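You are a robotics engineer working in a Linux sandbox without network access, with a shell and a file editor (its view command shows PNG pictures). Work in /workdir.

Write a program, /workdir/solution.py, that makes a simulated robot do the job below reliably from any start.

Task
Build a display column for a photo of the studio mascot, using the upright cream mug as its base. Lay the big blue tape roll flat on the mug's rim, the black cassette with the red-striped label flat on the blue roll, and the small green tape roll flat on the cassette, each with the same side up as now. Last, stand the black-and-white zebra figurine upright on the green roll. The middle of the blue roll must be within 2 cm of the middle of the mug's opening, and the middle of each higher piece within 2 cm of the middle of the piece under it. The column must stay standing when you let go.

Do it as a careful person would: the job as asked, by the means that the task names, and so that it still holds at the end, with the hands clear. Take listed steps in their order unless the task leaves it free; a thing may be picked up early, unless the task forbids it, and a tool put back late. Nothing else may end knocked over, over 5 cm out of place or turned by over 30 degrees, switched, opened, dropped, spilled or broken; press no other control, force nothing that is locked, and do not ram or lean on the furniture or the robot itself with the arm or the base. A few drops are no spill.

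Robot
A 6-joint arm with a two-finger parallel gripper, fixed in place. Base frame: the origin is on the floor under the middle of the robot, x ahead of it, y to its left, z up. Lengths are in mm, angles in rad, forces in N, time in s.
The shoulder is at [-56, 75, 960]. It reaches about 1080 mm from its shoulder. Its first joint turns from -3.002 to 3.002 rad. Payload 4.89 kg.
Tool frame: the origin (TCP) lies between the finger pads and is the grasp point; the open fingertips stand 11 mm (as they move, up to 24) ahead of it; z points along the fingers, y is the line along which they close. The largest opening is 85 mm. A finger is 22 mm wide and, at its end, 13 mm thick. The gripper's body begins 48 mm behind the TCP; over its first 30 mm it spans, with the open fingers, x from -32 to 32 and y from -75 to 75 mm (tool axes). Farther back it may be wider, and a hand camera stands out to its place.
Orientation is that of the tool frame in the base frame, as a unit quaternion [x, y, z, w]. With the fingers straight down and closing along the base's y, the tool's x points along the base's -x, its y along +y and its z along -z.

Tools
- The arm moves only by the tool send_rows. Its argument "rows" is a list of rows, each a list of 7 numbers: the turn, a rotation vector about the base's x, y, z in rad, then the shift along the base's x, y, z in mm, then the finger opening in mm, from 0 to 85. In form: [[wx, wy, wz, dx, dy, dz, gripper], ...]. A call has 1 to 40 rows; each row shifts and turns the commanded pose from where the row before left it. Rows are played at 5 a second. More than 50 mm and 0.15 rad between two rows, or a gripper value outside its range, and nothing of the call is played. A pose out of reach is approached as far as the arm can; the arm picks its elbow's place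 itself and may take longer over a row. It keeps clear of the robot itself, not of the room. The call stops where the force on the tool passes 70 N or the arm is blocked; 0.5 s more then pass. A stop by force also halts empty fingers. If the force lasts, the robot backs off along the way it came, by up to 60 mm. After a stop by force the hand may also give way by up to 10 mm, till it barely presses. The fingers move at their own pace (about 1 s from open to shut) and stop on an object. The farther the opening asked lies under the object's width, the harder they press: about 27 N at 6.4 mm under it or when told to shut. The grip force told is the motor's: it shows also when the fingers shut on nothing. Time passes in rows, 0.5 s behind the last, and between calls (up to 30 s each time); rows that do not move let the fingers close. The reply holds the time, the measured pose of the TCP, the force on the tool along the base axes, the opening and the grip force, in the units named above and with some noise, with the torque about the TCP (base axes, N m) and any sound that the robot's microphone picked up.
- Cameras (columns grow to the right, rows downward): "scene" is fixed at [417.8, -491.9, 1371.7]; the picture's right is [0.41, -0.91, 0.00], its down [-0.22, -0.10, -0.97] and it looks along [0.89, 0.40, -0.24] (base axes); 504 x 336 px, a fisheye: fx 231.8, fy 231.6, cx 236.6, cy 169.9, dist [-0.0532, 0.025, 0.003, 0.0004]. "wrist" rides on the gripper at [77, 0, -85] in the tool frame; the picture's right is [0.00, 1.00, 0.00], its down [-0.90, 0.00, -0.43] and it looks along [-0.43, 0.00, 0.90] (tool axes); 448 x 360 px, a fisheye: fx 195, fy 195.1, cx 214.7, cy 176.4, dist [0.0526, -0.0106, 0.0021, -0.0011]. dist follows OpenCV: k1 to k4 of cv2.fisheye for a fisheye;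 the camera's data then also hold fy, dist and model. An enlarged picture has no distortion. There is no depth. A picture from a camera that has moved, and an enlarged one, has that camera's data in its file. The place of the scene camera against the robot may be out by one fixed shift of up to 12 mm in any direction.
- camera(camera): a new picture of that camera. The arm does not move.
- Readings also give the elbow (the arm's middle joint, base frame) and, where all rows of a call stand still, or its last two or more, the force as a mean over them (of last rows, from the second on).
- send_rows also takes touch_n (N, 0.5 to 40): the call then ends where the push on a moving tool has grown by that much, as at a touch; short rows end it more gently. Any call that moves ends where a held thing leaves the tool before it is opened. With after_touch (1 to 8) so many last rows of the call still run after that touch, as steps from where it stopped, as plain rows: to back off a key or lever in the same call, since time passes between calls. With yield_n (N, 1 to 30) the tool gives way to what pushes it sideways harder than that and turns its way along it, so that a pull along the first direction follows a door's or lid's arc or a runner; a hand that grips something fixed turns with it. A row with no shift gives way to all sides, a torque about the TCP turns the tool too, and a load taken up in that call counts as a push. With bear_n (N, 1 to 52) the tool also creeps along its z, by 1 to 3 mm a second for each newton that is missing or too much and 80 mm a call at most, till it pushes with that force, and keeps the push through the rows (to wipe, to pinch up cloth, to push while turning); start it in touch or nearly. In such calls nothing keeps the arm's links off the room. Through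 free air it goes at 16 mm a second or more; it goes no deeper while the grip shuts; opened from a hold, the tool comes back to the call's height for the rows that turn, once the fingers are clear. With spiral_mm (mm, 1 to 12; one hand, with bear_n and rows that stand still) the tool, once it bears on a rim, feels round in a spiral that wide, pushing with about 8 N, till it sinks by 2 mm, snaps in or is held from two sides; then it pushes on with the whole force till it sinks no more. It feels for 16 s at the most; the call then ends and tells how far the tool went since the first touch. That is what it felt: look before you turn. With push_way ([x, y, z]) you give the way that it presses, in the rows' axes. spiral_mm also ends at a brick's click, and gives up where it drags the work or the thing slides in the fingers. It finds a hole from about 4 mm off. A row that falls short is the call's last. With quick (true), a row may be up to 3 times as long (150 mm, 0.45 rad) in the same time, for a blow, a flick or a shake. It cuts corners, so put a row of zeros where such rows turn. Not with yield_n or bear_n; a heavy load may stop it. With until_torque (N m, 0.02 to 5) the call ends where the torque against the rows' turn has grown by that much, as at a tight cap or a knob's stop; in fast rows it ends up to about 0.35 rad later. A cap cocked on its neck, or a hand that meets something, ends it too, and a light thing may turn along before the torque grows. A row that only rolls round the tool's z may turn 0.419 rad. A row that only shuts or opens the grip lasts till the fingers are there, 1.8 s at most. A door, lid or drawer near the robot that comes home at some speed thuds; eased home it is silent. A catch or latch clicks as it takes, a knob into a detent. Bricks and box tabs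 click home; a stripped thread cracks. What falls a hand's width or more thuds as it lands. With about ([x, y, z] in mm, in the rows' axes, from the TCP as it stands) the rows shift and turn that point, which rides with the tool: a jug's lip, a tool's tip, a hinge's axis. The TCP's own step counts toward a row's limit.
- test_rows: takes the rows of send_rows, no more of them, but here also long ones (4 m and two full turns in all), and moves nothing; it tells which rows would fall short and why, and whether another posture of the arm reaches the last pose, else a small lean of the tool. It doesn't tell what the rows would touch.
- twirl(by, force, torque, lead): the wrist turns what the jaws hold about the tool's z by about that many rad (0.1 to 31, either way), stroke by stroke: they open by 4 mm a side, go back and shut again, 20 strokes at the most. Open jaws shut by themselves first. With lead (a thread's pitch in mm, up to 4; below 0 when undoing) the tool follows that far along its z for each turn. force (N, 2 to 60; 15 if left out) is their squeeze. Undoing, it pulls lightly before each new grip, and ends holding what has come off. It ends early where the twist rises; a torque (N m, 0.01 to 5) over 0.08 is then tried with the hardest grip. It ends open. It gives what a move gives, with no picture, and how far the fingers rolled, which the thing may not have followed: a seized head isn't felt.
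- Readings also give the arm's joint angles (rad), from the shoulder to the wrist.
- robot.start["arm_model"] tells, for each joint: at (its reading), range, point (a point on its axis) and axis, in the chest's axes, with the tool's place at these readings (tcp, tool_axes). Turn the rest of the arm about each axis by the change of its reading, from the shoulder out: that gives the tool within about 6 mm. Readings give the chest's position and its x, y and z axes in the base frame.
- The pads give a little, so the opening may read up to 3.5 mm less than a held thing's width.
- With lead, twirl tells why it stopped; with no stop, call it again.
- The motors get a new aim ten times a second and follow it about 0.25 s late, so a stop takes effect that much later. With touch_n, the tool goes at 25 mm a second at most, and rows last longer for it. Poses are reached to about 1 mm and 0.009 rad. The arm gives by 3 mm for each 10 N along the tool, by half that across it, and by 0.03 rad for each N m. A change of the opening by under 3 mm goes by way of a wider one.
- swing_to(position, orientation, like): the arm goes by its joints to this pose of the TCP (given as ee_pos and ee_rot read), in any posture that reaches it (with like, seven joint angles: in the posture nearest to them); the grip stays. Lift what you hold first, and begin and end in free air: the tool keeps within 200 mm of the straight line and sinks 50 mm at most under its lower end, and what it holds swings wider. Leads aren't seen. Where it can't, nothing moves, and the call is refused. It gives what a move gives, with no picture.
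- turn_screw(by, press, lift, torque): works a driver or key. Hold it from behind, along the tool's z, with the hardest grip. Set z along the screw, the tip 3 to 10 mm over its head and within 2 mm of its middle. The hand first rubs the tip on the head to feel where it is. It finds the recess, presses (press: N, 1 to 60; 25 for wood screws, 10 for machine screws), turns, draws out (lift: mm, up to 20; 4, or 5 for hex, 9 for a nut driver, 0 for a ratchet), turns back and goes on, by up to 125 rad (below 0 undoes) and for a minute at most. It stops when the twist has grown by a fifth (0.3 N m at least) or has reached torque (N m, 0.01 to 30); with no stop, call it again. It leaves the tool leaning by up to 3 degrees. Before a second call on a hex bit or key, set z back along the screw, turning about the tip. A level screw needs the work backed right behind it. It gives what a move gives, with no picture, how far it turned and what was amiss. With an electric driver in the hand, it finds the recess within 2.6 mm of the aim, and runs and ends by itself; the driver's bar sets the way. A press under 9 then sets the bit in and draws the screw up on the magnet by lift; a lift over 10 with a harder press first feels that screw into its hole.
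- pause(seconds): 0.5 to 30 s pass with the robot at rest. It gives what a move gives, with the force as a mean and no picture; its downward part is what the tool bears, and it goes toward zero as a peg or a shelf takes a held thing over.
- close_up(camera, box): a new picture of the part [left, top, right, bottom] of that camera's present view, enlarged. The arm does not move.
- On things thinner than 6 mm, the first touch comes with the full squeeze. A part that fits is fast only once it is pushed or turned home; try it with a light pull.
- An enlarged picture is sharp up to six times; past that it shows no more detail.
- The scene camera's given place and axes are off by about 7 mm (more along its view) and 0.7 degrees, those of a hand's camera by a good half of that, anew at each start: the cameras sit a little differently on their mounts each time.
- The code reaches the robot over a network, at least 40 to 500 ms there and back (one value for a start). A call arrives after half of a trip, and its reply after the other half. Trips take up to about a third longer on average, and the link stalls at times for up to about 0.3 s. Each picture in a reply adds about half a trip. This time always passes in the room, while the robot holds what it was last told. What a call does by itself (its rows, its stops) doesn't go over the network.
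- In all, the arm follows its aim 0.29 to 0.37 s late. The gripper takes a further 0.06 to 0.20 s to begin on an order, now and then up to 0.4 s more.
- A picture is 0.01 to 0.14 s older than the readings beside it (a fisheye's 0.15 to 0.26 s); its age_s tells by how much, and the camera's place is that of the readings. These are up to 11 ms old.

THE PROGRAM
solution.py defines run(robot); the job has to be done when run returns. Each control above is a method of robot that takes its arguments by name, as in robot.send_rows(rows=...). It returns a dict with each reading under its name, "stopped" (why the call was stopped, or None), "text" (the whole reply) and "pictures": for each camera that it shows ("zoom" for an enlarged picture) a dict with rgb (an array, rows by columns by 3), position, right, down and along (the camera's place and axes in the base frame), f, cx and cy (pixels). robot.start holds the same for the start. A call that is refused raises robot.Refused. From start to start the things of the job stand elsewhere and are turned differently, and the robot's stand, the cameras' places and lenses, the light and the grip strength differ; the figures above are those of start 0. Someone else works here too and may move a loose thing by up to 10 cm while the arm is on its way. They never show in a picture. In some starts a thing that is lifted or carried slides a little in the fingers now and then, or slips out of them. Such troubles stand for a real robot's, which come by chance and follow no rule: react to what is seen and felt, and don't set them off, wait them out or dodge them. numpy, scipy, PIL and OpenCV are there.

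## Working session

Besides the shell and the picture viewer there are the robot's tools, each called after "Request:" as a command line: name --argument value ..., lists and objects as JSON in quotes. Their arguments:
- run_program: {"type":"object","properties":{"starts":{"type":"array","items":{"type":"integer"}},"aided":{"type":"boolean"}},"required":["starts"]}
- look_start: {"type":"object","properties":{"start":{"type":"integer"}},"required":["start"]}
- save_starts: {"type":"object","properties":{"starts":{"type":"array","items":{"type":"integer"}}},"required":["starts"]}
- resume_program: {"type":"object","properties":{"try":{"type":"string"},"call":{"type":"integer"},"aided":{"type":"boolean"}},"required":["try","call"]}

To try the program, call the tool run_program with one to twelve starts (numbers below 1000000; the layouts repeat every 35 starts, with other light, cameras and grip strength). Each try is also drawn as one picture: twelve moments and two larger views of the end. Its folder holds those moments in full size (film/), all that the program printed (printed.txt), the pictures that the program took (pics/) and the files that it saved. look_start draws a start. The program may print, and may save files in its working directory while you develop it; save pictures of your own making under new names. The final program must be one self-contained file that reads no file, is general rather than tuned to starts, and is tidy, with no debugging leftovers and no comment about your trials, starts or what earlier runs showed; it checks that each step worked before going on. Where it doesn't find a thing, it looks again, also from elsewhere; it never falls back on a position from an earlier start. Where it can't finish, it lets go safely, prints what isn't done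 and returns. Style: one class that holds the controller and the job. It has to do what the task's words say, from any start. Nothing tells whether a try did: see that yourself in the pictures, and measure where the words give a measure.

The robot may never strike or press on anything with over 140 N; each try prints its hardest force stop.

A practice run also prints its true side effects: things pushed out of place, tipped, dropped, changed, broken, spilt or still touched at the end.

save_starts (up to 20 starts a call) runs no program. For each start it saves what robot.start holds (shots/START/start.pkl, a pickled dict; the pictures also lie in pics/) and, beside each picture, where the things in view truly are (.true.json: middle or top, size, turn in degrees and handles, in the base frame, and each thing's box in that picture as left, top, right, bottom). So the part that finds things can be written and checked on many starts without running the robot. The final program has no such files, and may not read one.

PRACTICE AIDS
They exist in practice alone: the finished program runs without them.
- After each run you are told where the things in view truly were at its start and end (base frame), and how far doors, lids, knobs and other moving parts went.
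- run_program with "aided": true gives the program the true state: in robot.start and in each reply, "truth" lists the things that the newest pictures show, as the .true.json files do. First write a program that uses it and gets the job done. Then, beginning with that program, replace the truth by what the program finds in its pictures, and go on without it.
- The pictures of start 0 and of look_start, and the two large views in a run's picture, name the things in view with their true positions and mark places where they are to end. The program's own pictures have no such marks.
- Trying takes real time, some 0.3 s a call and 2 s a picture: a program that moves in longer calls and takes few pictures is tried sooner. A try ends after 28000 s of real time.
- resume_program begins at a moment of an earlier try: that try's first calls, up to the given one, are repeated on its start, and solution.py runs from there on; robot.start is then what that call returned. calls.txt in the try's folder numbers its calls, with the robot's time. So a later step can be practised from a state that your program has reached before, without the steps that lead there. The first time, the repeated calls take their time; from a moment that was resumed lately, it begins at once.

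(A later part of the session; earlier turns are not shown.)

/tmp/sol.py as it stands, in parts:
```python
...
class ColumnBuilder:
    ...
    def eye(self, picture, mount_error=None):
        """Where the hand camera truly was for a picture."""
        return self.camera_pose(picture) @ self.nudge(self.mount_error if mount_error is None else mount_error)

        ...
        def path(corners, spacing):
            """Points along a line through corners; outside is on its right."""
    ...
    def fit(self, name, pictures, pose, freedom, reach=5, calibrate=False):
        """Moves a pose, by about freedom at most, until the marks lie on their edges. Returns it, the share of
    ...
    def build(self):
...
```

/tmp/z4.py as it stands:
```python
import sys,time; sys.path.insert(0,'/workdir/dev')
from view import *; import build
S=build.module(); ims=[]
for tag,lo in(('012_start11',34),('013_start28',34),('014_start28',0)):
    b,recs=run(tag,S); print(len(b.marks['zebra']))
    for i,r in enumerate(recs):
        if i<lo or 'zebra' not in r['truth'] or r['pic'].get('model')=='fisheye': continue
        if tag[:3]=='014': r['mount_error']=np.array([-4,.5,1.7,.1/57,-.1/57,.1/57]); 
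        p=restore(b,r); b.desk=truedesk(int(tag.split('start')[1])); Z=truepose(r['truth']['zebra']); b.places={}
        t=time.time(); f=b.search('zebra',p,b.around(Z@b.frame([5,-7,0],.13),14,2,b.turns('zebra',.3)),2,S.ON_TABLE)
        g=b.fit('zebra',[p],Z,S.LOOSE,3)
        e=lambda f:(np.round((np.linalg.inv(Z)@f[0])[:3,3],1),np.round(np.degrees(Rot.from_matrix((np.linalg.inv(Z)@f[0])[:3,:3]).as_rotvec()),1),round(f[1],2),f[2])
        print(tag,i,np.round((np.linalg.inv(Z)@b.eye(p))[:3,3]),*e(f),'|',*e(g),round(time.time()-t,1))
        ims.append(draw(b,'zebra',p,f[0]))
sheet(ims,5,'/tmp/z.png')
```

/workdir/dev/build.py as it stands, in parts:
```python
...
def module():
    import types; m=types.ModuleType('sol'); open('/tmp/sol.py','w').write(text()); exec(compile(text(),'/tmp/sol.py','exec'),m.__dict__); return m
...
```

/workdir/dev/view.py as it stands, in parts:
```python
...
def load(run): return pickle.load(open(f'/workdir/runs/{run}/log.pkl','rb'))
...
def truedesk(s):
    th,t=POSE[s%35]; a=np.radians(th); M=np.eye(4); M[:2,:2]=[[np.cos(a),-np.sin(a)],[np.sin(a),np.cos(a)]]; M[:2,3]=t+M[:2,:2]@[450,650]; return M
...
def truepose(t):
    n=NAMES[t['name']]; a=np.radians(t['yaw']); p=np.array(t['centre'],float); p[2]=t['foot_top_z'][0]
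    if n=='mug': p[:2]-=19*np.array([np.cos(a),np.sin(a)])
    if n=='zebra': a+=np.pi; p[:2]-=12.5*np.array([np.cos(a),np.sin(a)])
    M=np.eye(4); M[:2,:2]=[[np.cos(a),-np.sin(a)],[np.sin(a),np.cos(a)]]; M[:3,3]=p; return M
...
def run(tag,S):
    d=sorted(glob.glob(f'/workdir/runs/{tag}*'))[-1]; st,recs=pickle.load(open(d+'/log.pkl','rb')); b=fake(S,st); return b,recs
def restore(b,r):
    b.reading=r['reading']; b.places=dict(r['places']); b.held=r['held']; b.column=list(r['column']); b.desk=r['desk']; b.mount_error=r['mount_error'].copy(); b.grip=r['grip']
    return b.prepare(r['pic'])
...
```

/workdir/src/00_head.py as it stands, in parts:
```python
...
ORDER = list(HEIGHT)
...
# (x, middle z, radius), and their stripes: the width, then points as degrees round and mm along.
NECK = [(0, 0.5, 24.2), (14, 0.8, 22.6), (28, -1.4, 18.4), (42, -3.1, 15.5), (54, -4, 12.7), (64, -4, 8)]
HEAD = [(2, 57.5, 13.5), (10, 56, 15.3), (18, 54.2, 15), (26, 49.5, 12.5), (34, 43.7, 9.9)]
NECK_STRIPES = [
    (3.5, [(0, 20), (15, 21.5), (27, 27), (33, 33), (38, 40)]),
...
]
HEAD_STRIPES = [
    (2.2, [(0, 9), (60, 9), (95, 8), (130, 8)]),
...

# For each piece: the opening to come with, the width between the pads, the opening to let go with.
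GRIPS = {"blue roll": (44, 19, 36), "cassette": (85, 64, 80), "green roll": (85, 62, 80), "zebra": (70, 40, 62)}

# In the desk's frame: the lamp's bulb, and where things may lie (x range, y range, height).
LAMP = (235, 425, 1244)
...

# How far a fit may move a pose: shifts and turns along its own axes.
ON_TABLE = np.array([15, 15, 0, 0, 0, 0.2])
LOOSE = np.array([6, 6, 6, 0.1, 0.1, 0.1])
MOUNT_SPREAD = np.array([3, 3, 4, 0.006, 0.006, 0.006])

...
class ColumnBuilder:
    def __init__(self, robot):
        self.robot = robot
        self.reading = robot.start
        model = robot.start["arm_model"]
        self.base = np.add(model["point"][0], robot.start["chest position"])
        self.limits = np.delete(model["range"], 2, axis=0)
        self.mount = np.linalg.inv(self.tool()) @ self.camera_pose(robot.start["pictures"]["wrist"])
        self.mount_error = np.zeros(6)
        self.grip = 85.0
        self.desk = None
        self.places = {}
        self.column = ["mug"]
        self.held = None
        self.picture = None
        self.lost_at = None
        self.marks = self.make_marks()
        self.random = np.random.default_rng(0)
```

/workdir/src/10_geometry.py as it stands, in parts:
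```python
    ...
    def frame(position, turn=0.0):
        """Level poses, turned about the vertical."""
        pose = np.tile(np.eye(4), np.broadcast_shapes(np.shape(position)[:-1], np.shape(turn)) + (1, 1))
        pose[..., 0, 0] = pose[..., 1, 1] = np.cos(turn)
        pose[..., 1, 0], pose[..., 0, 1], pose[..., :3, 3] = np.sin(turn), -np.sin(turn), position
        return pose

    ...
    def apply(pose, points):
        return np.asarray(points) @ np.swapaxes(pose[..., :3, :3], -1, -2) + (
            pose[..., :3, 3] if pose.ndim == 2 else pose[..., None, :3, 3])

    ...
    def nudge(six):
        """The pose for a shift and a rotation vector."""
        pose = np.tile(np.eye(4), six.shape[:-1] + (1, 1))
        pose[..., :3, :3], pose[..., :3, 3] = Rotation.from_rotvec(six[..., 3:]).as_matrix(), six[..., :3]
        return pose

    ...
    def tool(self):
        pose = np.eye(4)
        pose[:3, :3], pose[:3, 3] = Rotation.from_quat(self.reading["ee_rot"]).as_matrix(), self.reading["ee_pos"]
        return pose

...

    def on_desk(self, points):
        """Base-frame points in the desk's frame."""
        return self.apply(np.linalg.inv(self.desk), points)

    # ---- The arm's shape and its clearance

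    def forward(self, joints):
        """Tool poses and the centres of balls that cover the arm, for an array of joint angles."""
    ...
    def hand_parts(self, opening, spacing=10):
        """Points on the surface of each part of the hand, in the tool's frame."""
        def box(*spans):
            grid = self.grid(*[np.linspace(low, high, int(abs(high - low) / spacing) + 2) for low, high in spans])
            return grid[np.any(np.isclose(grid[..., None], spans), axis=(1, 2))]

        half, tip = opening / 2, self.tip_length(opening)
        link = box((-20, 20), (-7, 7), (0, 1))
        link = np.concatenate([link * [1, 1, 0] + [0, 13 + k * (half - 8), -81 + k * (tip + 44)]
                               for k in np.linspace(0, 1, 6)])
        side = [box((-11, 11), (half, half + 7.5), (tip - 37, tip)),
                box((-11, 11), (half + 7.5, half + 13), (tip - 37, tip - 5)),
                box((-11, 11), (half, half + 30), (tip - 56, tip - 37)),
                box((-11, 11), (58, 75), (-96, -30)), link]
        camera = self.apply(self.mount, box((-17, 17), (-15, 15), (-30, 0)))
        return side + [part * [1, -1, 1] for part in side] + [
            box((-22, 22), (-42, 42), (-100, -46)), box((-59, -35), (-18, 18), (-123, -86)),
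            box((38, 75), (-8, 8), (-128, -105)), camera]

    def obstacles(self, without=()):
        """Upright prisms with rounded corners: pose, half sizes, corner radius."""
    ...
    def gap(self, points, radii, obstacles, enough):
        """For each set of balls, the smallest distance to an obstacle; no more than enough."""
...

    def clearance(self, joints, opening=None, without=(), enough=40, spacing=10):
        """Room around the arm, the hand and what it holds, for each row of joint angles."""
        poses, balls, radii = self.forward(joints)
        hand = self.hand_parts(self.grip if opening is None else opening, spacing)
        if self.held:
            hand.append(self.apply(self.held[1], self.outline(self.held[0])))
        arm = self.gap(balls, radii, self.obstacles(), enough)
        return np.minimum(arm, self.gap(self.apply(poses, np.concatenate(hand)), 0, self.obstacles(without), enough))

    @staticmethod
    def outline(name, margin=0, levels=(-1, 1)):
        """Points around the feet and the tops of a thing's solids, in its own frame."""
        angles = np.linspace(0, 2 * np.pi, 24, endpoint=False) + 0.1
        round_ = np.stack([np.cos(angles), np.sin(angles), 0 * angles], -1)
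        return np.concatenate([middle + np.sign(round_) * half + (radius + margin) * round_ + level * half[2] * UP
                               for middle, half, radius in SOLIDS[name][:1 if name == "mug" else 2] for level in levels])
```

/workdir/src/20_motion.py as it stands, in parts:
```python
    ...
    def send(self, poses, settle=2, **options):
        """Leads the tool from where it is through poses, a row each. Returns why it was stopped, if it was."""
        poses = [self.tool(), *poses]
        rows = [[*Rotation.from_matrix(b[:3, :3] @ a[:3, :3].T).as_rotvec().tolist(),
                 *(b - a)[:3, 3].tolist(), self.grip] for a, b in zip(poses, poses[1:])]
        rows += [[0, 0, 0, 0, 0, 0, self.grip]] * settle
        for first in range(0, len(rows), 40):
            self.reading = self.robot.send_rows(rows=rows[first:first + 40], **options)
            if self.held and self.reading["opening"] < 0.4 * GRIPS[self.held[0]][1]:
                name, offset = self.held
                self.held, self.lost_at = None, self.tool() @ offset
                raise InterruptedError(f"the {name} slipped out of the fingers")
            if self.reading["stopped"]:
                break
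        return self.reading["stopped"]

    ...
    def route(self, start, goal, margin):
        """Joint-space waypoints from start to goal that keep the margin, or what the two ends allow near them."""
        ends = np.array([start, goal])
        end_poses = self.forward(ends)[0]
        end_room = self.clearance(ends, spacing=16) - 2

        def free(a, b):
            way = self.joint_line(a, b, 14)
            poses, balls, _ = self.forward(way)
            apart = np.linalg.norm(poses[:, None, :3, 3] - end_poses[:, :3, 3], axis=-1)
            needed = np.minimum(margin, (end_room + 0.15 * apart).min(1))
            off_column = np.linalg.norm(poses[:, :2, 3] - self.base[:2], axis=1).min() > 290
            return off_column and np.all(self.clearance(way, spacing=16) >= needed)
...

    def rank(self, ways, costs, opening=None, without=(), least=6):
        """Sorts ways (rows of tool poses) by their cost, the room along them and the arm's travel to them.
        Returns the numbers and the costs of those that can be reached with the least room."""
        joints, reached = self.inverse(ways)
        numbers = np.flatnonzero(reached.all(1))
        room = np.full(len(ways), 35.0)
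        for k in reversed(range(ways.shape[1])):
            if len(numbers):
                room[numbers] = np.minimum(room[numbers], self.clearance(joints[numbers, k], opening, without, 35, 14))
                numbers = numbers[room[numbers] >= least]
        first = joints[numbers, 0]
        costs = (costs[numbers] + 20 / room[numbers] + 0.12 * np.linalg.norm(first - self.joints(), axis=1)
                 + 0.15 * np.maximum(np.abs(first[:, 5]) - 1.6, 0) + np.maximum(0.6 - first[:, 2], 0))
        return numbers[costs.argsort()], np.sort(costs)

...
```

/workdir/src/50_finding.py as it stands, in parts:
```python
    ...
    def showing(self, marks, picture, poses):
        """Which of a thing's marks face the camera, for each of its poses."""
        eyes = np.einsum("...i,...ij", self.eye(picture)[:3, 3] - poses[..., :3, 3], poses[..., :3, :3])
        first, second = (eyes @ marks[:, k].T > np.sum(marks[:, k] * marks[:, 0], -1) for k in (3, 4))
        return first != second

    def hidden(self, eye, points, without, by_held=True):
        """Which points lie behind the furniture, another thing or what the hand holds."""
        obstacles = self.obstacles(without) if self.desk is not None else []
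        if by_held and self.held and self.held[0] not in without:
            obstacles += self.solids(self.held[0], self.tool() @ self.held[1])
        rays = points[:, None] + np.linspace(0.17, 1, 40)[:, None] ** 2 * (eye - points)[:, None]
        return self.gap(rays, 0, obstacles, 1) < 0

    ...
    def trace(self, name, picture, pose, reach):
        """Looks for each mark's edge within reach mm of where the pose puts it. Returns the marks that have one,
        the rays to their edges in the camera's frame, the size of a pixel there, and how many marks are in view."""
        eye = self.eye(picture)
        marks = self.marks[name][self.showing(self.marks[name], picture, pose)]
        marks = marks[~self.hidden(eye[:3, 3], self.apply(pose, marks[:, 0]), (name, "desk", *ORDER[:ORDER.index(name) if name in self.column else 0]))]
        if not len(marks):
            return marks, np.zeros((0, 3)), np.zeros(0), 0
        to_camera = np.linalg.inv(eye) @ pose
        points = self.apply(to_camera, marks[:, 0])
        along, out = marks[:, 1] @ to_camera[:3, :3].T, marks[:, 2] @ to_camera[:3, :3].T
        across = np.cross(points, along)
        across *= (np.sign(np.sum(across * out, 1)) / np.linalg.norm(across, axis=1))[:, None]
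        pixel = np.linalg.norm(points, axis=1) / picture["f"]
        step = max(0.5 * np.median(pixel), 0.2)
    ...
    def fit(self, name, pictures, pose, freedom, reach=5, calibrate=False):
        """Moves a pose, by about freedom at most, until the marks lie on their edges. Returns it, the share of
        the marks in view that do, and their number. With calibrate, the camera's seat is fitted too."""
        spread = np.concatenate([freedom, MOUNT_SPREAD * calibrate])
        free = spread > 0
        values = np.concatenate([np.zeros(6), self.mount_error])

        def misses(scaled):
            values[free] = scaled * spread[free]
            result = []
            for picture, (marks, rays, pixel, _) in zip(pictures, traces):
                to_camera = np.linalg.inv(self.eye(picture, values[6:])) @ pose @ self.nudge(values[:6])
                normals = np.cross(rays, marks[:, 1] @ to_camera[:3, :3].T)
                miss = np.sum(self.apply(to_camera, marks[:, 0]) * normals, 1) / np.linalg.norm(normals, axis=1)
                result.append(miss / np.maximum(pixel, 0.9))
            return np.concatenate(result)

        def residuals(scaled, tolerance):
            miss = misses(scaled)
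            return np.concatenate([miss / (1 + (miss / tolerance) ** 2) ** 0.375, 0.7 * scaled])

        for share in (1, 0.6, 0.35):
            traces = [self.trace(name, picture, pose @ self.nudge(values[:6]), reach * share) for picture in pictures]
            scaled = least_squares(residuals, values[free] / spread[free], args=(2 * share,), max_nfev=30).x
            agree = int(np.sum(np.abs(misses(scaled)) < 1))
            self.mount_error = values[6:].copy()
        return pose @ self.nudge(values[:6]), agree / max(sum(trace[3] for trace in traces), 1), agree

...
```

View /tmp/z.png

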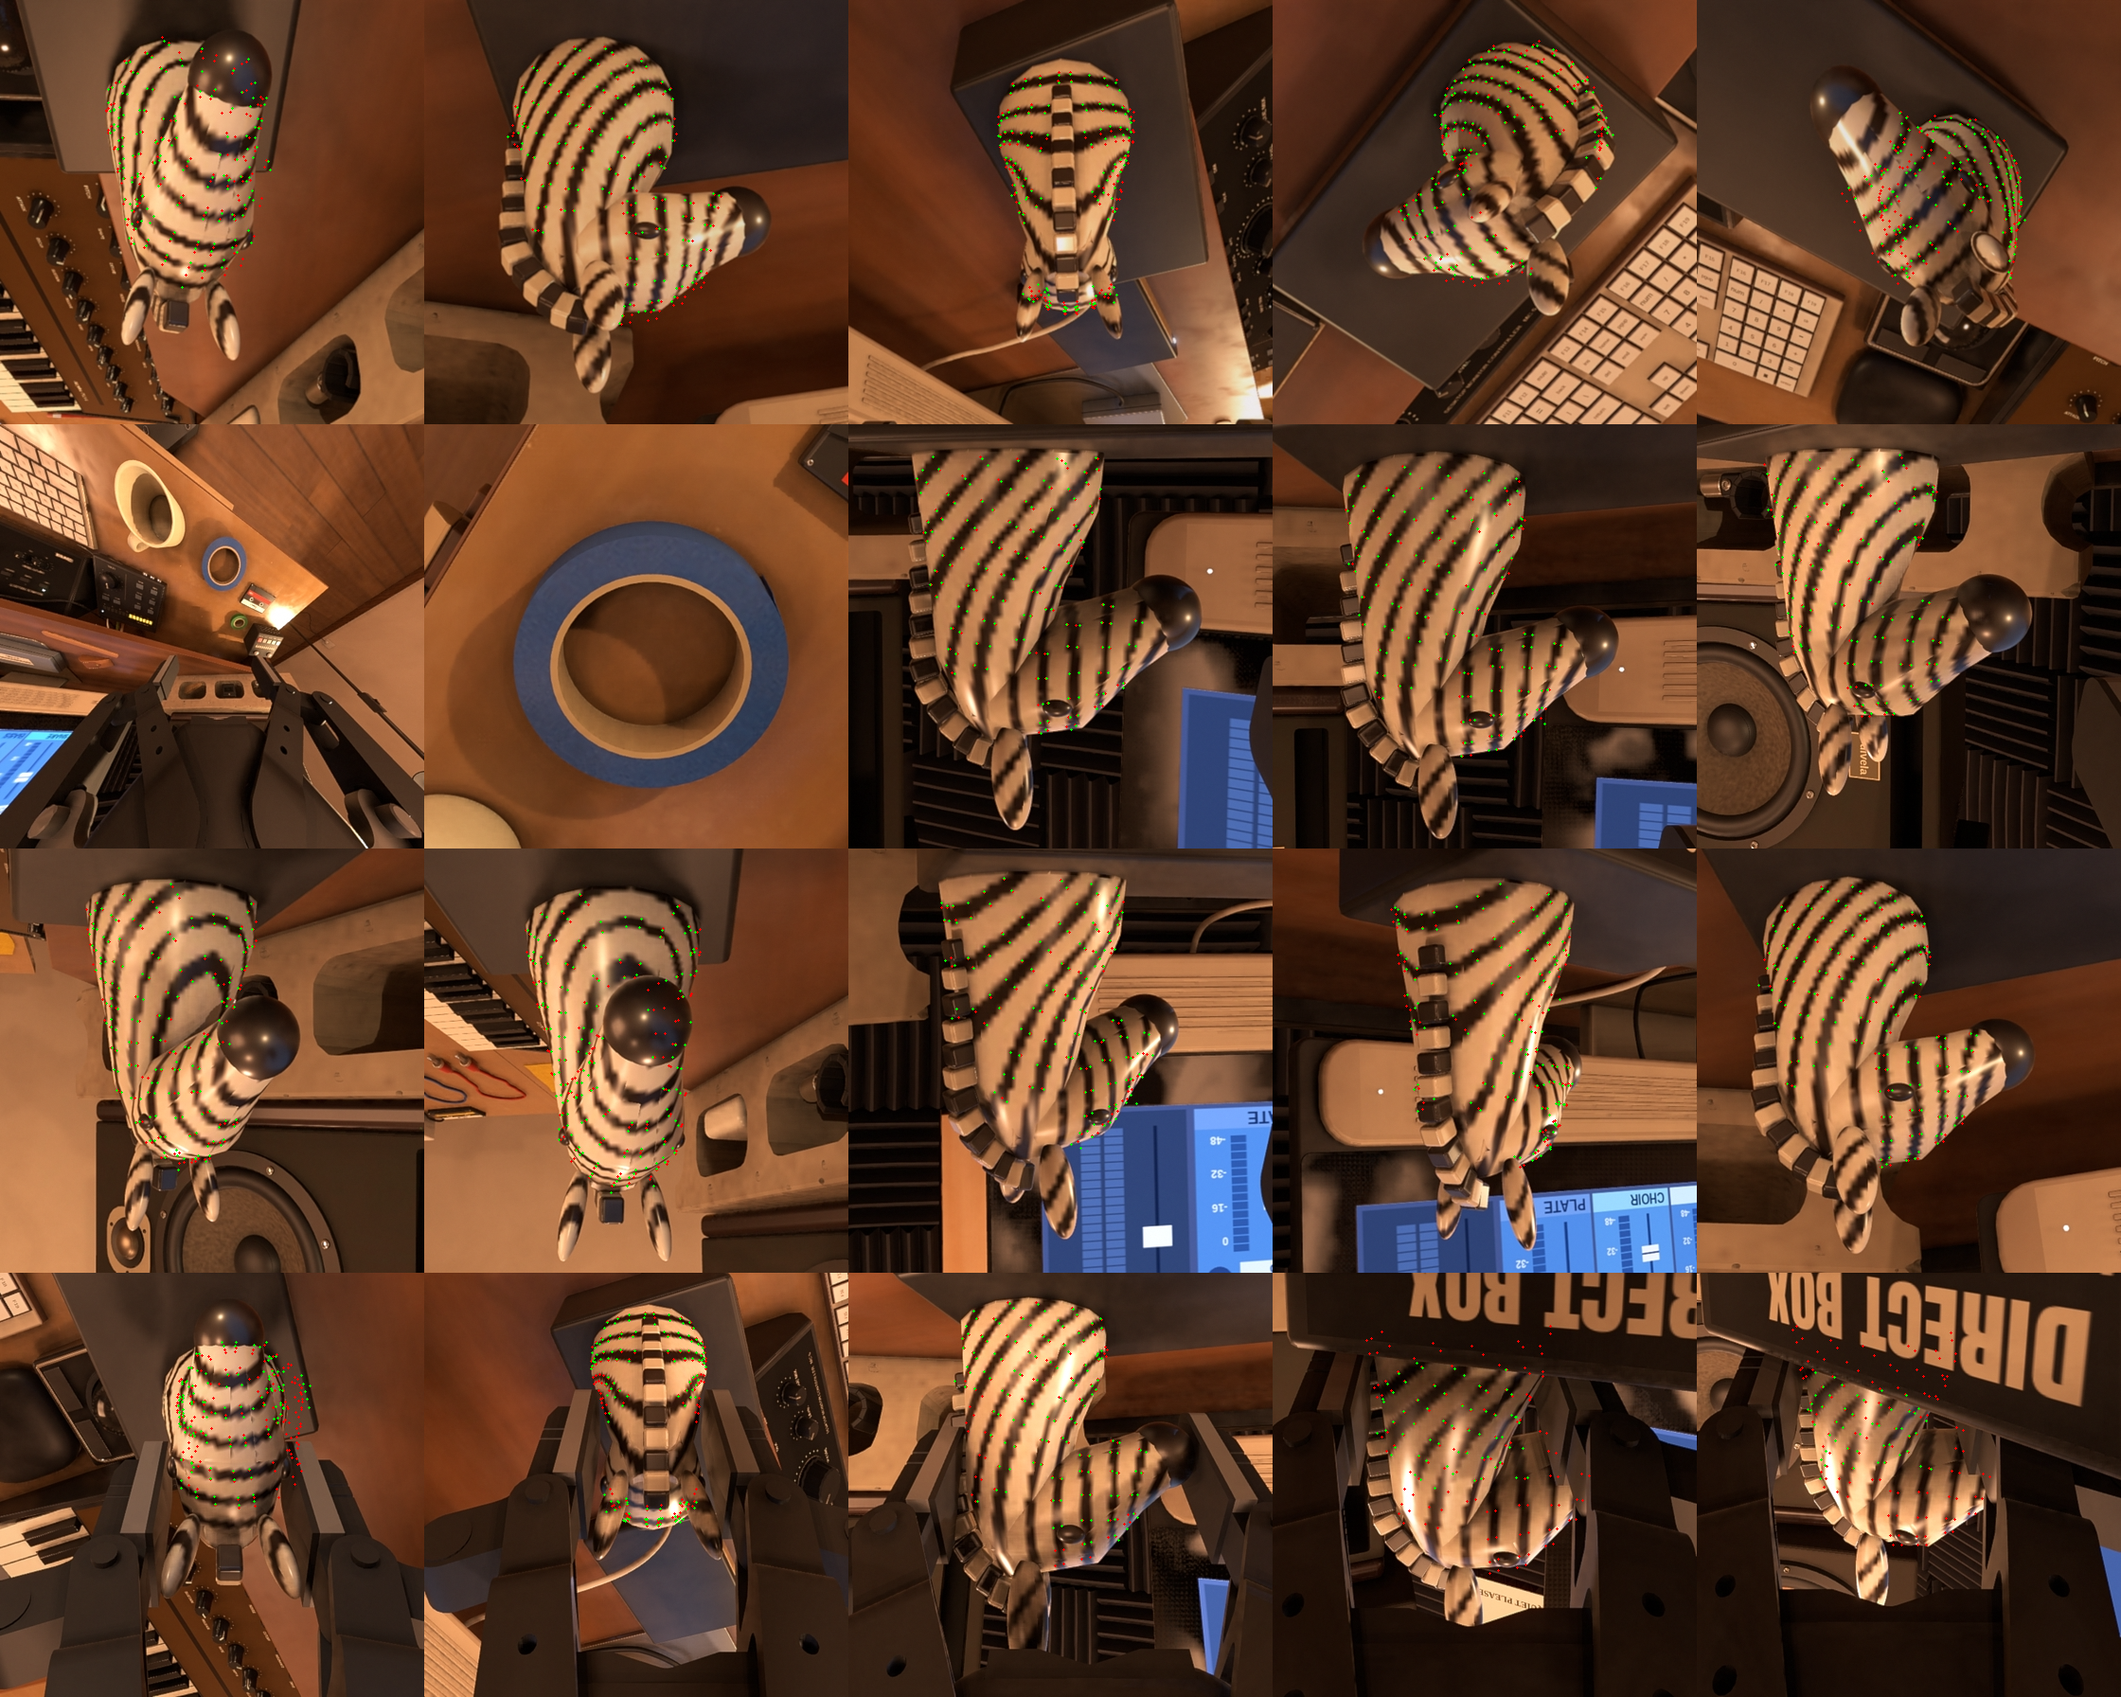

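```bash
cd /workdir; cp -r src /tmp/src_ctx2; python3 - <<'E'
def sub(p,a,b,n=1):
    s=open(p).read(); assert a in s,(p,a); open(p,'w').write(s.replace(a,b) if n==0 else s.replace(a,b,n))
p='src/00_head.py'
sub(p,'''# For each piece: the opening to come with, the width between the pads, the opening to let go with.
GRIPS = {"blue roll": (44, 19, 36), "cassette": (85, 64, 80), "green roll": (85, 62, 80), "zebra": (70, 40, 62)}

''','')
sub(p,'''HEAD_STRIPES = [''','''HEAD_STRIPES = [''')
sub(p,'''NECK_STRIPES = [''','''ZEBRA_BALLS = np.array([(x, 0, z, r) for z, x, r in NECK] + [(x, 0, z, r) for x, z, r in HEAD] + [(39, 0, 41, 12)])
NECK_STRIPES = [''')
sub(p,'''# How far a fit may move a pose: shifts and turns along its own axes.
ON_TABLE = np.array([15, 15, 0, 0, 0, 0.2])
LOOSE = np.array([6, 6, 6, 0.1, 0.1, 0.1])
''','''# How far a fit may move a pose: shifts and turns along its own axes, or along the tool's for a held piece.
ON_TABLE = np.array([15, 15, 0, 0, 0, 0.2])
LOOSE = np.array([6, 6, 6, 0.1, 0.1, 0.1])
IN_HAND = np.array([3, 1.5, 3, 0.03, 0.1, 0.03])
''')
sub(p,'''        self.held = None
        self.picture = None
        self.lost_at = None
''','''        self.held = None
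        self.width = 0.0
''')
p='src/10_geometry.py'
sub(p,'''    def on_desk(self, points):
        """Base-frame points in the desk's frame."""
        return self.apply(np.linalg.inv(self.desk), points)

''','')
sub(p,'''        side = [box((-11, 11), (half, half + 7.5), (tip - 37, tip)),
                box((-11, 11), (half + 7.5, half + 13), (tip - 37, tip - 5)),
                box((-11, 11), (half, half + 30), (tip - 56, tip - 37)),
                box((-11, 11), (58, 75), (-96, -30)), link]
        camera = self.apply(self.mount, box((-17, 17), (-15, 15), (-30, 0)))
        return side + [part * [1, -1, 1] for part in side] + [
''','''        side = [box((-11, 11), (half, half + 7.5), (tip - 37, tip)),
                box((-11, 11), (half + 7.5, half + 13), (tip - 37, tip - 5)),
                box((-11, 11), (half, half + 30), (tip - 56, tip - 37)),
                box((-11, 11), (58, 75), (-96, -30)), link]
        camera = self.apply(self.mount, box((-17, 17), (-15, 15), (-30, 0)))
        return [part * [1, sign, 1] for part in side for sign in (1, -1)] + [
''')
sub(p,'''"""Points on the surface of each part of the hand, in the tool's frame."""''','''"""Points on the surface of each part of the hand, in the tool's frame. The first four are the fingertips."""''')
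sub(p,'''    def clearance(self, joints, opening=None, without=(), enough=40, spacing=10):
        """Room around the arm, the hand and what it holds, for each row of joint angles."""
        poses, balls, radii = self.forward(joints)
        hand = self.hand_parts(self.grip if opening is None else opening, spacing)
        if self.held:
            hand.append(self.apply(self.held[1], self.outline(self.held[0])))
        arm = self.gap(balls, radii, self.obstacles(), enough)
        return np.minimum(arm, self.gap(self.apply(poses, np.concatenate(hand)), 0, self.obstacles(without), enough))
''','''    def clearance(self, joints, opening=None, touched=(), enough=40):
        """Room around the arm, the hand and what it holds, for each row of joint angles. The fingertips and the
        held piece may meet the things named as touched, and the hand may close round the first of these."""
        poses, balls, radii = self.forward(joints)
        parts = self.hand_parts(self.grip if opening is None else opening, 15)
        tips = parts[:4] + ([self.apply(self.held[1], self.outline(self.held[0]))] if self.held else [])
        return np.min([self.gap(balls, radii, self.obstacles(), enough),
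                       self.gap(self.apply(poses, np.concatenate(parts[4:])), 0, self.obstacles(touched[:1]), enough),
                       self.gap(self.apply(poses, np.concatenate(tips)), 0, self.obstacles(touched), enough)], 0)
''')
p='src/20_motion.py'
sub(p,', spacing=16)',')',0)
sub(p,'''            if self.held and self.reading["opening"] < 0.4 * GRIPS[self.held[0]][1]:
                name, offset = self.held
                self.held, self.lost_at = None, self.tool() @ offset
                raise''','''            if self.held and self.reading["opening"] < 0.4 * self.width:
                name, self.held = self.held[0], None
                raise''')
sub(p,'def rank(self, ways, costs, opening=None, without=(), least=6):','def rank(self, ways, costs, opening=None, touched=(), least=4):')
sub(p,'opening, without, 35, 14))','opening, touched, 35))')
p='src/50_finding.py'
sub(p,'''        first, second = (eyes @ marks[:, k].T > np.sum(marks[:, k] * marks[:, 0], -1) for k in (3, 4))
        return first != second
''','''        first, second = (eyes @ marks[:, k].T - np.sum(marks[:, k] * marks[:, 0], -1) for k in (3, 4))
        grazing = 0.25 * np.linalg.norm(eyes - marks[:, 0].mean(0), axis=-1, keepdims=True) * ~marks[:, 4].any(-1)
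        return (first > grazing) != (second > 0)
''')
sub(p,'''        marks = marks[~self.hidden(eye[:3, 3], self.apply(pose, marks[:, 0]), (name, "desk", *ORDER[:ORDER.index(name) if name in self.column else 0]))]
''','''        under = self.column[:self.column.index(name)] if name in self.column else ()
        marks = marks[~self.hidden(eye[:3, 3], self.apply(pose, marks[:, 0]), (name, "desk", *under))]
        if name == "zebra":
            rays = marks[:, :1] + np.linspace(0, 0.5, 30)[:, None] * (np.linalg.solve(pose, eye)[:3, 3] - marks[:, :1])
            depth = np.linalg.norm(rays[:, :, None] - ZEBRA_BALLS[:, :3], axis=-1) / ZEBRA_BALLS[:, 3]
            marks = marks[np.all(depth > 0.85, axis=(1, 2))]
''')
sub(p,'''        values = np.concatenate([np.zeros(6), self.mount_error])

        def misses(scaled):''','''        values = np.concatenate([np.zeros(6), self.mount_error])
        pivot = self.tool() if self.held and self.held[0] == name else pose

        def moved():
            return pivot @ self.nudge(values[:6]) @ np.linalg.solve(pivot, pose)

        def misses(scaled):''')
sub(p,'@ pose @ self.nudge(values[:6])\n','@ moved()\n')
sub(p,'picture, pose @ self.nudge(values[:6]), reach * share)','picture, moved(), reach * share)')
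sub(p,'return pose @ self.nudge(values[:6]), agree','return moved(), agree')
E
sed -i "s/g=b.fit('zebra',\[p\],Z,S.LOOSE,3)/g=b.fit('zebra',[p],Z,S.LOOSE,3)/" /tmp/z4.py; python3 /tmp/z4.py
```

```text
316
012_start11 34 [106.  31. 149.] [ 2.7 -0.8  0. ] [0.  0.  1.9] 0.82 63 | [-3.6 -1.1 -6. ] [ 0.2 -0.1  0.3] 0.93 75 0.4
012_start11 35 [-13. 131. 175.] [ 0.9 -1.   0. ] [0.  0.  5.3] 0.9 123 | [ 1.1 -2.9 -4.3] [-0.7 -0.2  1.6] 0.98 132 0.5
012_start11 36 [-102.    4.  149.] [0.1 1.3 0. ] [ 0.   0.  -0.6] 0.74 67 | [ 3.2  0.5 -4.3] [-0.3 -0.9  0. ] 0.87 80 0.6
012_start11 37 [-35. -61. 217.] [0.1 1.8 0. ] [ 0.   0.  -4.8] 0.83 96 | [ 0.9  2.4 -5.5] [ 0.5 -0.2 -1.6] 0.94 107 0.4
012_start11 38 [ 36. -28. 186.] [0.2 1.3 0. ] [ 0.   0.  -1.3] 0.81 64 | [-1.2  1.7 -5.6] [0.8 0.3 0.3] 0.91 68 0.3
316
013_start28 34 [558. 512. 121.] [-13.4 -14.4   0. ] [ 0.   0.  -2.3] 0.0 0 | [-0.  0.  0.] [ 0.  0. -0.] 0.0 0 0.2
013_start28 35 [673. 605.  87.] [-13.4 -14.4   0. ] [ 0.   0.  -2.3] 0.0 0 | [-0.  0.  0.] [ 0.  0. -0.] 0.0 0 0.3
013_start28 36 [ -4. 164.  11.] [ 0.1 -0.9  0. ] [0.  0.  0.6] 0.97 123 | [-0.  -0.2 -0.3] [1.2 0.3 0.9] 0.98 124 0.3
013_start28 37 [ -1. 150.  51.] [0.1 0.7 0. ] [0.  0.  2.2] 0.94 127 | [ 0.4 -0.4 -1.4] [-0.3 -0.2  0.7] 0.98 129 0.3
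013_start28 38 [ 80. 144.  21.] [0.3 1.1 0. ] [0.  0.  0.2] 0.95 117 | [-0.3  0.3  0.1] [-0.9  0.6 -0.3] 0.97 123 0.3
013_start28 39 [155.  91.  56.] [1.1 1.  0. ] [ 0.   0.  -0.8] 0.9 103 | [-1.1  0.  -1.3] [ 0.6 -0.9 -1.6] 0.92 111 0.4
013_start28 40 [172.  32.  89.] [0.4 0.7 0. ] [ 0.   0.  -1.9] 0.85 86 | [-1.4  0.4 -1.9] [ 0.3 -1.5 -1.3] 0.91 92 0.4
013_start28 41 [-85. 138.  19.] [ 0.5 -1.2  0. ] [0.  0.  0.2] 0.94 111 | [ 0.6 -1.3 -0.1] [0.1 0.1 0.2] 0.92 109 0.3
013_start28 42 [-149.   99.   57.] [-0.8 -0.3  0. ] [ 0.  0. -1.] 0.89 78 | [ 0.3 -0.6 -1. ] [ 0.9  1.5 -0.4] 0.91 82 0.3
013_start28 43 [ -4. 154. 145.] [0.3 0.2 0. ] [0.  0.  2.2] 0.96 136 | [ 0.5 -0.3 -0.7] [-0.7 -0.3  1.3] 0.96 135 0.4
316
014_start28 3 [ 76.   4. 150.] [-0.2 -4.5  0. ] [0.  0.  9.2] 0.69 38 | [-1.6  0.7 -2.6] [ 0.5 -0.6  0.8] 0.84 53 0.3
014_start28 10 [-75.  -4. 147.] [ 1.8 -0.3  0. ] [ 0.   0.  -0.8] 0.98 81 | [ 2.  -0.3  0.6] [ 0.1 -1.  -0.7] 0.95 79 0.3
014_start28 17 [  9. 113.  51.] [ 0.3 -0.3  0. ] [0.  0.  1.1] 0.96 114 | [-0.1 -0.5  0.5] [0.3 0.5 1.4] 0.96 113 0.3
014_start28 24 [ -6. 111. -26.] [-0.6  2.   0. ] [ 0.   0.  -1.3] 0.84 49 | [ 1.1 -0.5  0.5] [ 1.  -0.8  1. ] 0.83 49 0.3
014_start28 31 [ 25. 111. -32.] [0.7 2.5 0. ] [ 0.   0.  -0.6] 0.81 44 | [ 1.9  2.1 -0.6] [ 0.3 -2.  -1.1] 0.72 41 0.3
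```

```bash
cd /workdir; python3 - <<'E'
import json,collections
C=collections.defaultdict(collections.Counter)
for s in range(35):
    for c in('scene','wrist'):
        for t in json.load(open(f'shots/{s}/pics/000_{c}.true.json'))['things']:
            C[t['name']][str(t.get('size'))+str(t.get('foot_top_z'))]+=1
for k,v in C.items(): print(k,dict(v))
E
grep -n "mount\|#3[4-8]" runs/012_start11/trace.txt runs/013_start28/trace.txt | head
```

```text
masking tape {'[112.0, 112.0, 25.0][800.0, 825.0]': 70}
mug {'[116.0, 78.0, 95.0][800.0, 895.0]': 70}
cassette {'[100.0, 64.0, 9.0][800.0, 809.0]': 70}
insulating tape {'[62.0, 62.0, 19.0][800.0, 819.0]': 68}
zebra figurine {'[71.0, 46.0, 87.0][1013.0, 1100.0]': 56}
interface link button {'NoneNone': 10}
interface cut button {'NoneNone': 10}
recorder record button {'NoneNone': 8}
pocket tuner {'[40.0, 36.0, 38.0][994.0, 1032.0]': 8}
interface mute button {'NoneNone': 10}
piano c 2 key {'NoneNone': 8}
recorder play button {'NoneNone': 8}
interface 48v button {'NoneNone': 8}
piano d 2 key {'NoneNone': 10}
interface phase button {'NoneNone': 10}
wooden wedge {'[12.0, 62.0, 25.0][994.0, 1019.0]': 4}
piano e 2 key {'NoneNone': 10}
wooden shim {'[130.0, 18.0, 3.0][972.0, 975.0]': 12}
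controller volume knob {'NoneNone': 8}
alt key {'NoneNone': 14}
menu key {'NoneNone': 2}
comma key {'NoneNone': 2}
m key {'NoneNone': 2}
ctrl key {'NoneNone': 12}
space bar {'NoneNone': 14}
n key {'NoneNone': 4}
l key {'NoneNone': 2}
controller phones knob {'NoneNone': 6}
k key {'NoneNone': 4}
piano f 2 key {'NoneNone': 4}
piano g 2 key {'NoneNone': 4}
interface level dial {'NoneNone': 14}
j key {'NoneNone': 2}
shift key {'NoneNone': 12}
caps key {'NoneNone': 12}
tab key {'NoneNone': 8}
piano a 2 key {'NoneNone': 2}
piano b 2 key {'NoneNone': 2}
computer {'[651.0, 250.0, 498.0][972.0, 1470.0]': 4}
fn key {'NoneNone': 10}
z key {'NoneNone': 4}
x key {'NoneNone': 4}
c key {'NoneNone': 4}
a key {'NoneNone': 2}
s key {'NoneNone': 2}
jack adapter {'[13.0, 11.0, 48.0][994.0, 1005.0]': 10}
concrete block {'[397.0, 260.0, 92.0][972.0, 1064.0]': 4}
active speaker {'[330.0, 246.0, 240.0][1064.0, 1304.0]': 4}
recorder check button {'NoneNone': 4}
recorder new button {'NoneNone': 4}
interface pad button {'NoneNone': 4}
interface input button {'NoneNone': 2}
audio interface {'[164.0, 170.0, 60.0][800.0, 860.0]': 2}
tick key {'NoneNone': 2}
esc key {'NoneNone': 4}
recorder power button {'NoneNone': 2}
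portable recorder {'[104.0, 100.0, 96.0][800.0, 896.0]': 2}
passive speaker {'[382.0, 220.0, 215.0][1304.0, 1519.0]': 2}
v key {'NoneNone': 2}
b key {'NoneNone': 2}
f key {'NoneNone': 2}
d key {'NoneNone': 2}
controller trim a knob {'NoneNone': 2}
leather pick pouch {'[36.0, 62.0, 19.0][972.0, 991.0]': 2}
runs/012_start11/trace.txt:17:12 33  mount [-0.6, 1.0, 1.1, 0.0, 0.3, 0.4]
runs/013_start28/trace.txt:49:58 86   #34 blue roll 1.0 88 err [-1.3, 4.3, 0.0] tilt 0.0/0
runs/013_start28/trace.txt:50:60 91   #35 blue roll 0.98 86 err [3.4, -1.1, 0.0] tilt 0.0/0
runs/013_start28/trace.txt:51:60 91   #35 blue roll 0.99 349 err [-1.0, -0.0, 0.0] tilt 0.0/0
runs/013_start28/trace.txt:52:60 91   #35 blue roll 1.0 352 err [-1.0, -0.0, 0.0] tilt 0.0/0
runs/013_start28/trace.txt:53:60 91  mount [-4.0, 0.5, 1.7, 0.1, -0.1, 0.1]
runs/013_start28/trace.txt:54:60 91   #35 desk 0.86 50 
```

```bash
cd /workdir; python3 - <<'E'
def sub(p,a,b,n=1):
    s=open(p).read(); assert a in s,(p,a); open(p,'w').write(s.replace(a,b) if n==0 else s.replace(a,b,n))
p='src/00_head.py'
s=open(p).read()
a=s.index('NECK = ['); b=s.index('# In the desk')
s=s[:a]+'''NECK = [(0, 0.5, 23.2), (13.6, 0.8, 21.9), (27.3, -1.4, 17.9), (41, -3, 15.1), (52.7, -3.9, 12.4), (62.4, -3.9, 7.8)]
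HEAD = [(2, 56, 13.2), (9.7, 54.6, 14.9), (17.5, 52.8, 14.6), (25.4, 48.3, 12.2), (33.2, 42.6, 9.6)]
ZEBRA_BALLS = np.array([(x, 0, z, r) for z, x, r in NECK] + [(x, 0, z, r) for x, z, r in HEAD] + [(38, 0, 40, 12)])
NECK_STRIPES = [
    (3.4, [(0, 19.5), (15, 21), (27, 26.3), (33, 32.2), (38, 39)]),
    (2.2, [(0, 9.2), (20, 10.7), (38, 16.6), (52, 24.4), (60, 34), (65, 47)]),
    (2.9, [(25, 2.8), (50, 9.7), (70, 17.5), (84, 28.3), (96, 42), (104, 55.5)]),
    (2.4, [(56, 2.8), (80, 13.1), (101, 25.3), (118, 37), (133, 49.7), (150, 54.6)]),
    (3.2, [(80, 2.8), (100, 11.7), (120, 21), (142, 29.7), (162, 34.6)]),
    (2.4, [(100, 2.4), (120, 9.7), (140, 16.1), (165, 21)]),
    (3.2, [(130, 2.8), (145, 6.3), (160, 8.7), (180, 9.2)]),
]
HEAD_STRIPES = [
    (2.2, [(0, 8.8), (60, 8.8), (95, 7.8), (130, 7.8)]),
    (2.2, [(0, 15.3), (160, 15.3)]),
    (2.0, [(0, 22), (70, 22.1), (140, 23.4), (180, 24.9)]),
    (1.8, [(0, 26.8), (70, 27.8), (120, 31.2)]),
]

'''+s[b:]
open(p,'w').write(s)
E
python3 /tmp/z4.py | cut -c1-150
```

```text
312
012_start11 34 [106.  31. 149.] [ 1.3 -0.1  0. ] [0.  0.  0.6] 0.92 73 | [-0.8 -0.  -2.8] [ 0.5 -0.7 -0.3] 0.93 75 0.3
012_start11 35 [-13. 131. 175.] [0.6 0.7 0. ] [0.  0.  1.4] 0.99 130 | [ 0.6  0.4 -0.3] [-0.2  0.   1.3] 0.99 130 0.3
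012_start11 36 [-102.    4.  149.] [-0.4  0.9  0. ] [ 0.   0.  -0.2] 0.92 81 | [ 0.2  1.  -0.5] [ 0.1 -0.3 -0.3] 0.92 81 0.3
012_start11 37 [-35. -61. 217.] [-0.3  0.5  0. ] [ 0.   0.  -1.2] 0.93 106 | [-0.2  0.6 -0.4] [ 0.2  0.1 -1.1] 0.94 107 0.3
012_start11 38 [ 36. -28. 186.] [0.2 0.5 0. ] [0. 0. 0.] 0.89 70 | [ 0.1  1.1 -1.3] [ 1.2 -0.1 -0.2] 0.86 63 0.4
312
013_start28 34 [558. 512. 121.] [-13.4 -14.4   0. ] [ 0.   0.  -2.3] 0.0 0 | [-0.  0.  0.] [ 0.  0. -0.] 0.0 0 0.2
013_start28 35 [673. 605.  87.] [-13.4 -14.4   0. ] [ 0.   0.  -2.3] 0.0 0 | [-0.  0.  0.] [ 0.  0. -0.] 0.0 0 0.2
013_start28 36 [ -4. 164.  11.] [-0.1  3.6  0. ] [0. 0. 0.] 0.97 123 | [ 0.1  4.2 -0.2] [1.2 0.  0.8] 0.97 123 0.3
013_start28 37 [ -1. 150.  51.] [0.1 3.7 0. ] [0.  0.  0.4] 1.0 129 | [ 0.4  3.9 -0.3] [ 0.1 -0.4  0.5] 0.98 127 0.3
013_start28 38 [ 80. 144.  21.] [2.3 4.8 0. ] [ 0.   0.  -0.6] 0.98 125 | [1.8 4.1 0.5] [-0.6  0.4 -0.5] 0.98 125 0.3
013_start28 39 [155.  91.  56.] [2.4 2.1 0. ] [ 0.   0.  -2.2] 0.94 114 | [3.3 2.7 0. ] [ 0.8 -1.1 -1.7] 0.94 108 0.4
013_start28 40 [172.  32.  89.] [1.4 1.  0. ] [ 0.   0.  -1.5] 0.91 91 | [3.7 1.4 0.3] [ 0.6 -2.2 -1.5] 0.92 89 0.3
013_start28 41 [-85. 138.  19.] [-1.   1.5  0. ] [ 0.   0.  -0.7] 0.96 109 | [-0.2  0.6  0.9] [-1.5 -1.3  0.3] 0.91 104 0.3
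013_start28 42 [-149.   99.   57.] [-0.1  0.1  0. ] [ 0.   0.  -0.5] 0.89 82 | [-1.4  0.7  0.5] [-0.   0.  -0.6] 0.9 81 0.3
013_start28 43 [ -4. 154. 145.] [0.1 1.7 0. ] [ 0.   0.  -0.5] 0.94 132 | [-0.   3.4  2.9] [-0.5  0.1  1. ] 0.99 140 0.4
312
014_start28 3 [ 76.   4. 150.] [-1.3  1.2  0. ] [ 0.   0.  -0.8] 0.81 47 | [1.  0.8 1.4] [ 0.6 -1.   1.4] 0.88 53 0.3
014_start28 10 [-75.  -4. 147.] [ 1.4 -0.3  0. ] [ 0.   0.  -0.8] 0.75 61 | [ 2.2 -0.4 -5.8] [-0.4  4.4 -0.3] 0.86 71 0.4
014_start28 17 [  9. 113.  51.] [0.4 1.9 0. ] [ 0.   0.  -1.1] 0.92 113 | [0.9 3.9 0.8] [ 1.6 -0.5  0.6] 0.96 116 0.3
014_start28 24 [ -6. 111. -26.] [-0.1  3.7  0. ] [0.  0.  0.6] 0.87 48 | [1.4 1.5 0.3] [ 0.3 -1.3  1.3] 0.88 50 0.3
014_start28 31 [ 25. 111. -32.] [1.3 4.8 0. ] [0.  0.  0.9] 0.77 41 | [ 2.4  3.9 -0.7] [-0.7 -2.  -0.7] 0.73 41 0.3
```

```bash
cd /workdir; cat runs/013_start28/trace.txt | head -12; cat > /tmp/z5.py <<'E'
import sys,time; sys.path.insert(0,'/workdir/dev')
from view import *; import build
S=build.module(); np.set_printoptions(suppress=True,precision=2)
for tag,name,rng in(('013_start28','zebra',range(36,44)),('013_start28','blue roll',range(32,36)),('012_start11','zebra',range(34,39)),('012_start11','blue roll',range(2,6))):
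    b,recs=run(tag,S); P=[restore(b,recs[i]) for i in rng]; b.desk=truedesk(int(tag.split('start')[1])); b.places={}; b.held=None
    Z=truepose(recs[rng[-1]]['truth'][name])
    for fr in(S.ON_TABLE,np.array([15,15,15,0,0,.2])):
        b.mount_error=np.zeros(6); f=b.fit(name,P,Z,fr,8 if name!='zebra' else 3,calibrate=True) if name!='zebra' else None
        if name=='zebra': b.mount_error=recs[rng[-1]]['mount_error'].copy()
        f=b.fit(name,P,Z if f is None else f[0],fr,3,calibrate=True); f=b.fit(name,P,f[0],fr,3,calibrate=True)
        print(tag,name,(f[0]-Z)[:3,3],f[1:],b.mount_error*[1,1,1,57,57,57])
    print([round(float(np.linalg.norm(p['position']-Z[:3,3]))) for p in P],[round(p['f']) for p in P])
E
python3 /tmp/z5.py
```

```text
0 0 find_desk
0 0   #-1 blue roll 1.0 88 err [1.3, 0.8, 0.0] tilt 0.0/0
2 3   #0 blue roll 0.8 70 err [0.7, 2.6, 0.0] tilt 0.0/0
2 3   #0 desk 0.81 51 
2 3 survey
4 8   #1 mug 1.0 64 err [-3.9, 0.8, 0.0] tilt 0.0/0
4 8   #1 blue roll 1.0 88 err [-1.6, 4.5, 0.0] tilt 0.0/0
4 8   #1 cassette 0.68 54 err [-2.0, 3.2, 0.0] tilt 0.0/0
4 8   #1 green roll 0.94 60 err [1.7, 4.5, 0.0] tilt 0.0/0
4 8 calibrate
6 16   #2 blue roll 0.99 87 err [0.4, 4.1, 0.0] tilt 0.0/0
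8 20   #3 blue roll 0.42 37 err [-2.1, 3.2, 0.0] tilt 0.0/0
013_start28 zebra [0.13 0.15 0.  ] (np.float64(0.9435569755058573), 886) [-3.58 -0.1   5.49  0.1  -0.09 -0.01]
013_start28 zebra [0.17 0.15 0.94] (np.float64(0.9456869009584664), 888) [-3.43  1.13  5.47  0.22 -0.13 -0.02]
[166, 160, 168, 190, 198, 165, 189, 213] [689, 587, 620, 671, 719, 658, 716, 748]
013_start28 blue roll [0.02 0.24 0.  ] (np.float64(0.9943181818181818), 350) [-3.54 -1.2   5.77 -0.06  0.02  0.17]
013_start28 blue roll [-0.16  0.32  2.27] (np.float64(0.9914772727272727), 349) [-2.94 -0.36  4.26 -0.07 -0.12  0.22]
[195, 195, 338, 324] [428, 104, 104, 763]
012_start11 zebra [-0.04  0.57  0.  ] (np.float64(0.9284253578732107), 454) [-0.92  2.2   0.3   0.19  0.3   0.32]
012_start11 zebra [ 0.01  0.51 -1.02] (np.float64(0.9307535641547862), 457) [-0.33  1.    0.39 -0.01  0.1   0.35]
[186, 220, 181, 229, 192] [572, 734, 484, 802, 520]
012_start11 blue roll [-0.68 -0.47  0.  ] (np.float64(0.9943181818181818), 350) [-0.55  0.94  1.16  0.04  0.27  0.37]
012_start11 blue roll [-0.68 -0.47  0.08] (np.float64(0.9943181818181818), 350) [-0.55  0.97  1.09  0.04  0.27  0.37]
[355, 175, 322, 235] [746, 354, 764, 457]
```

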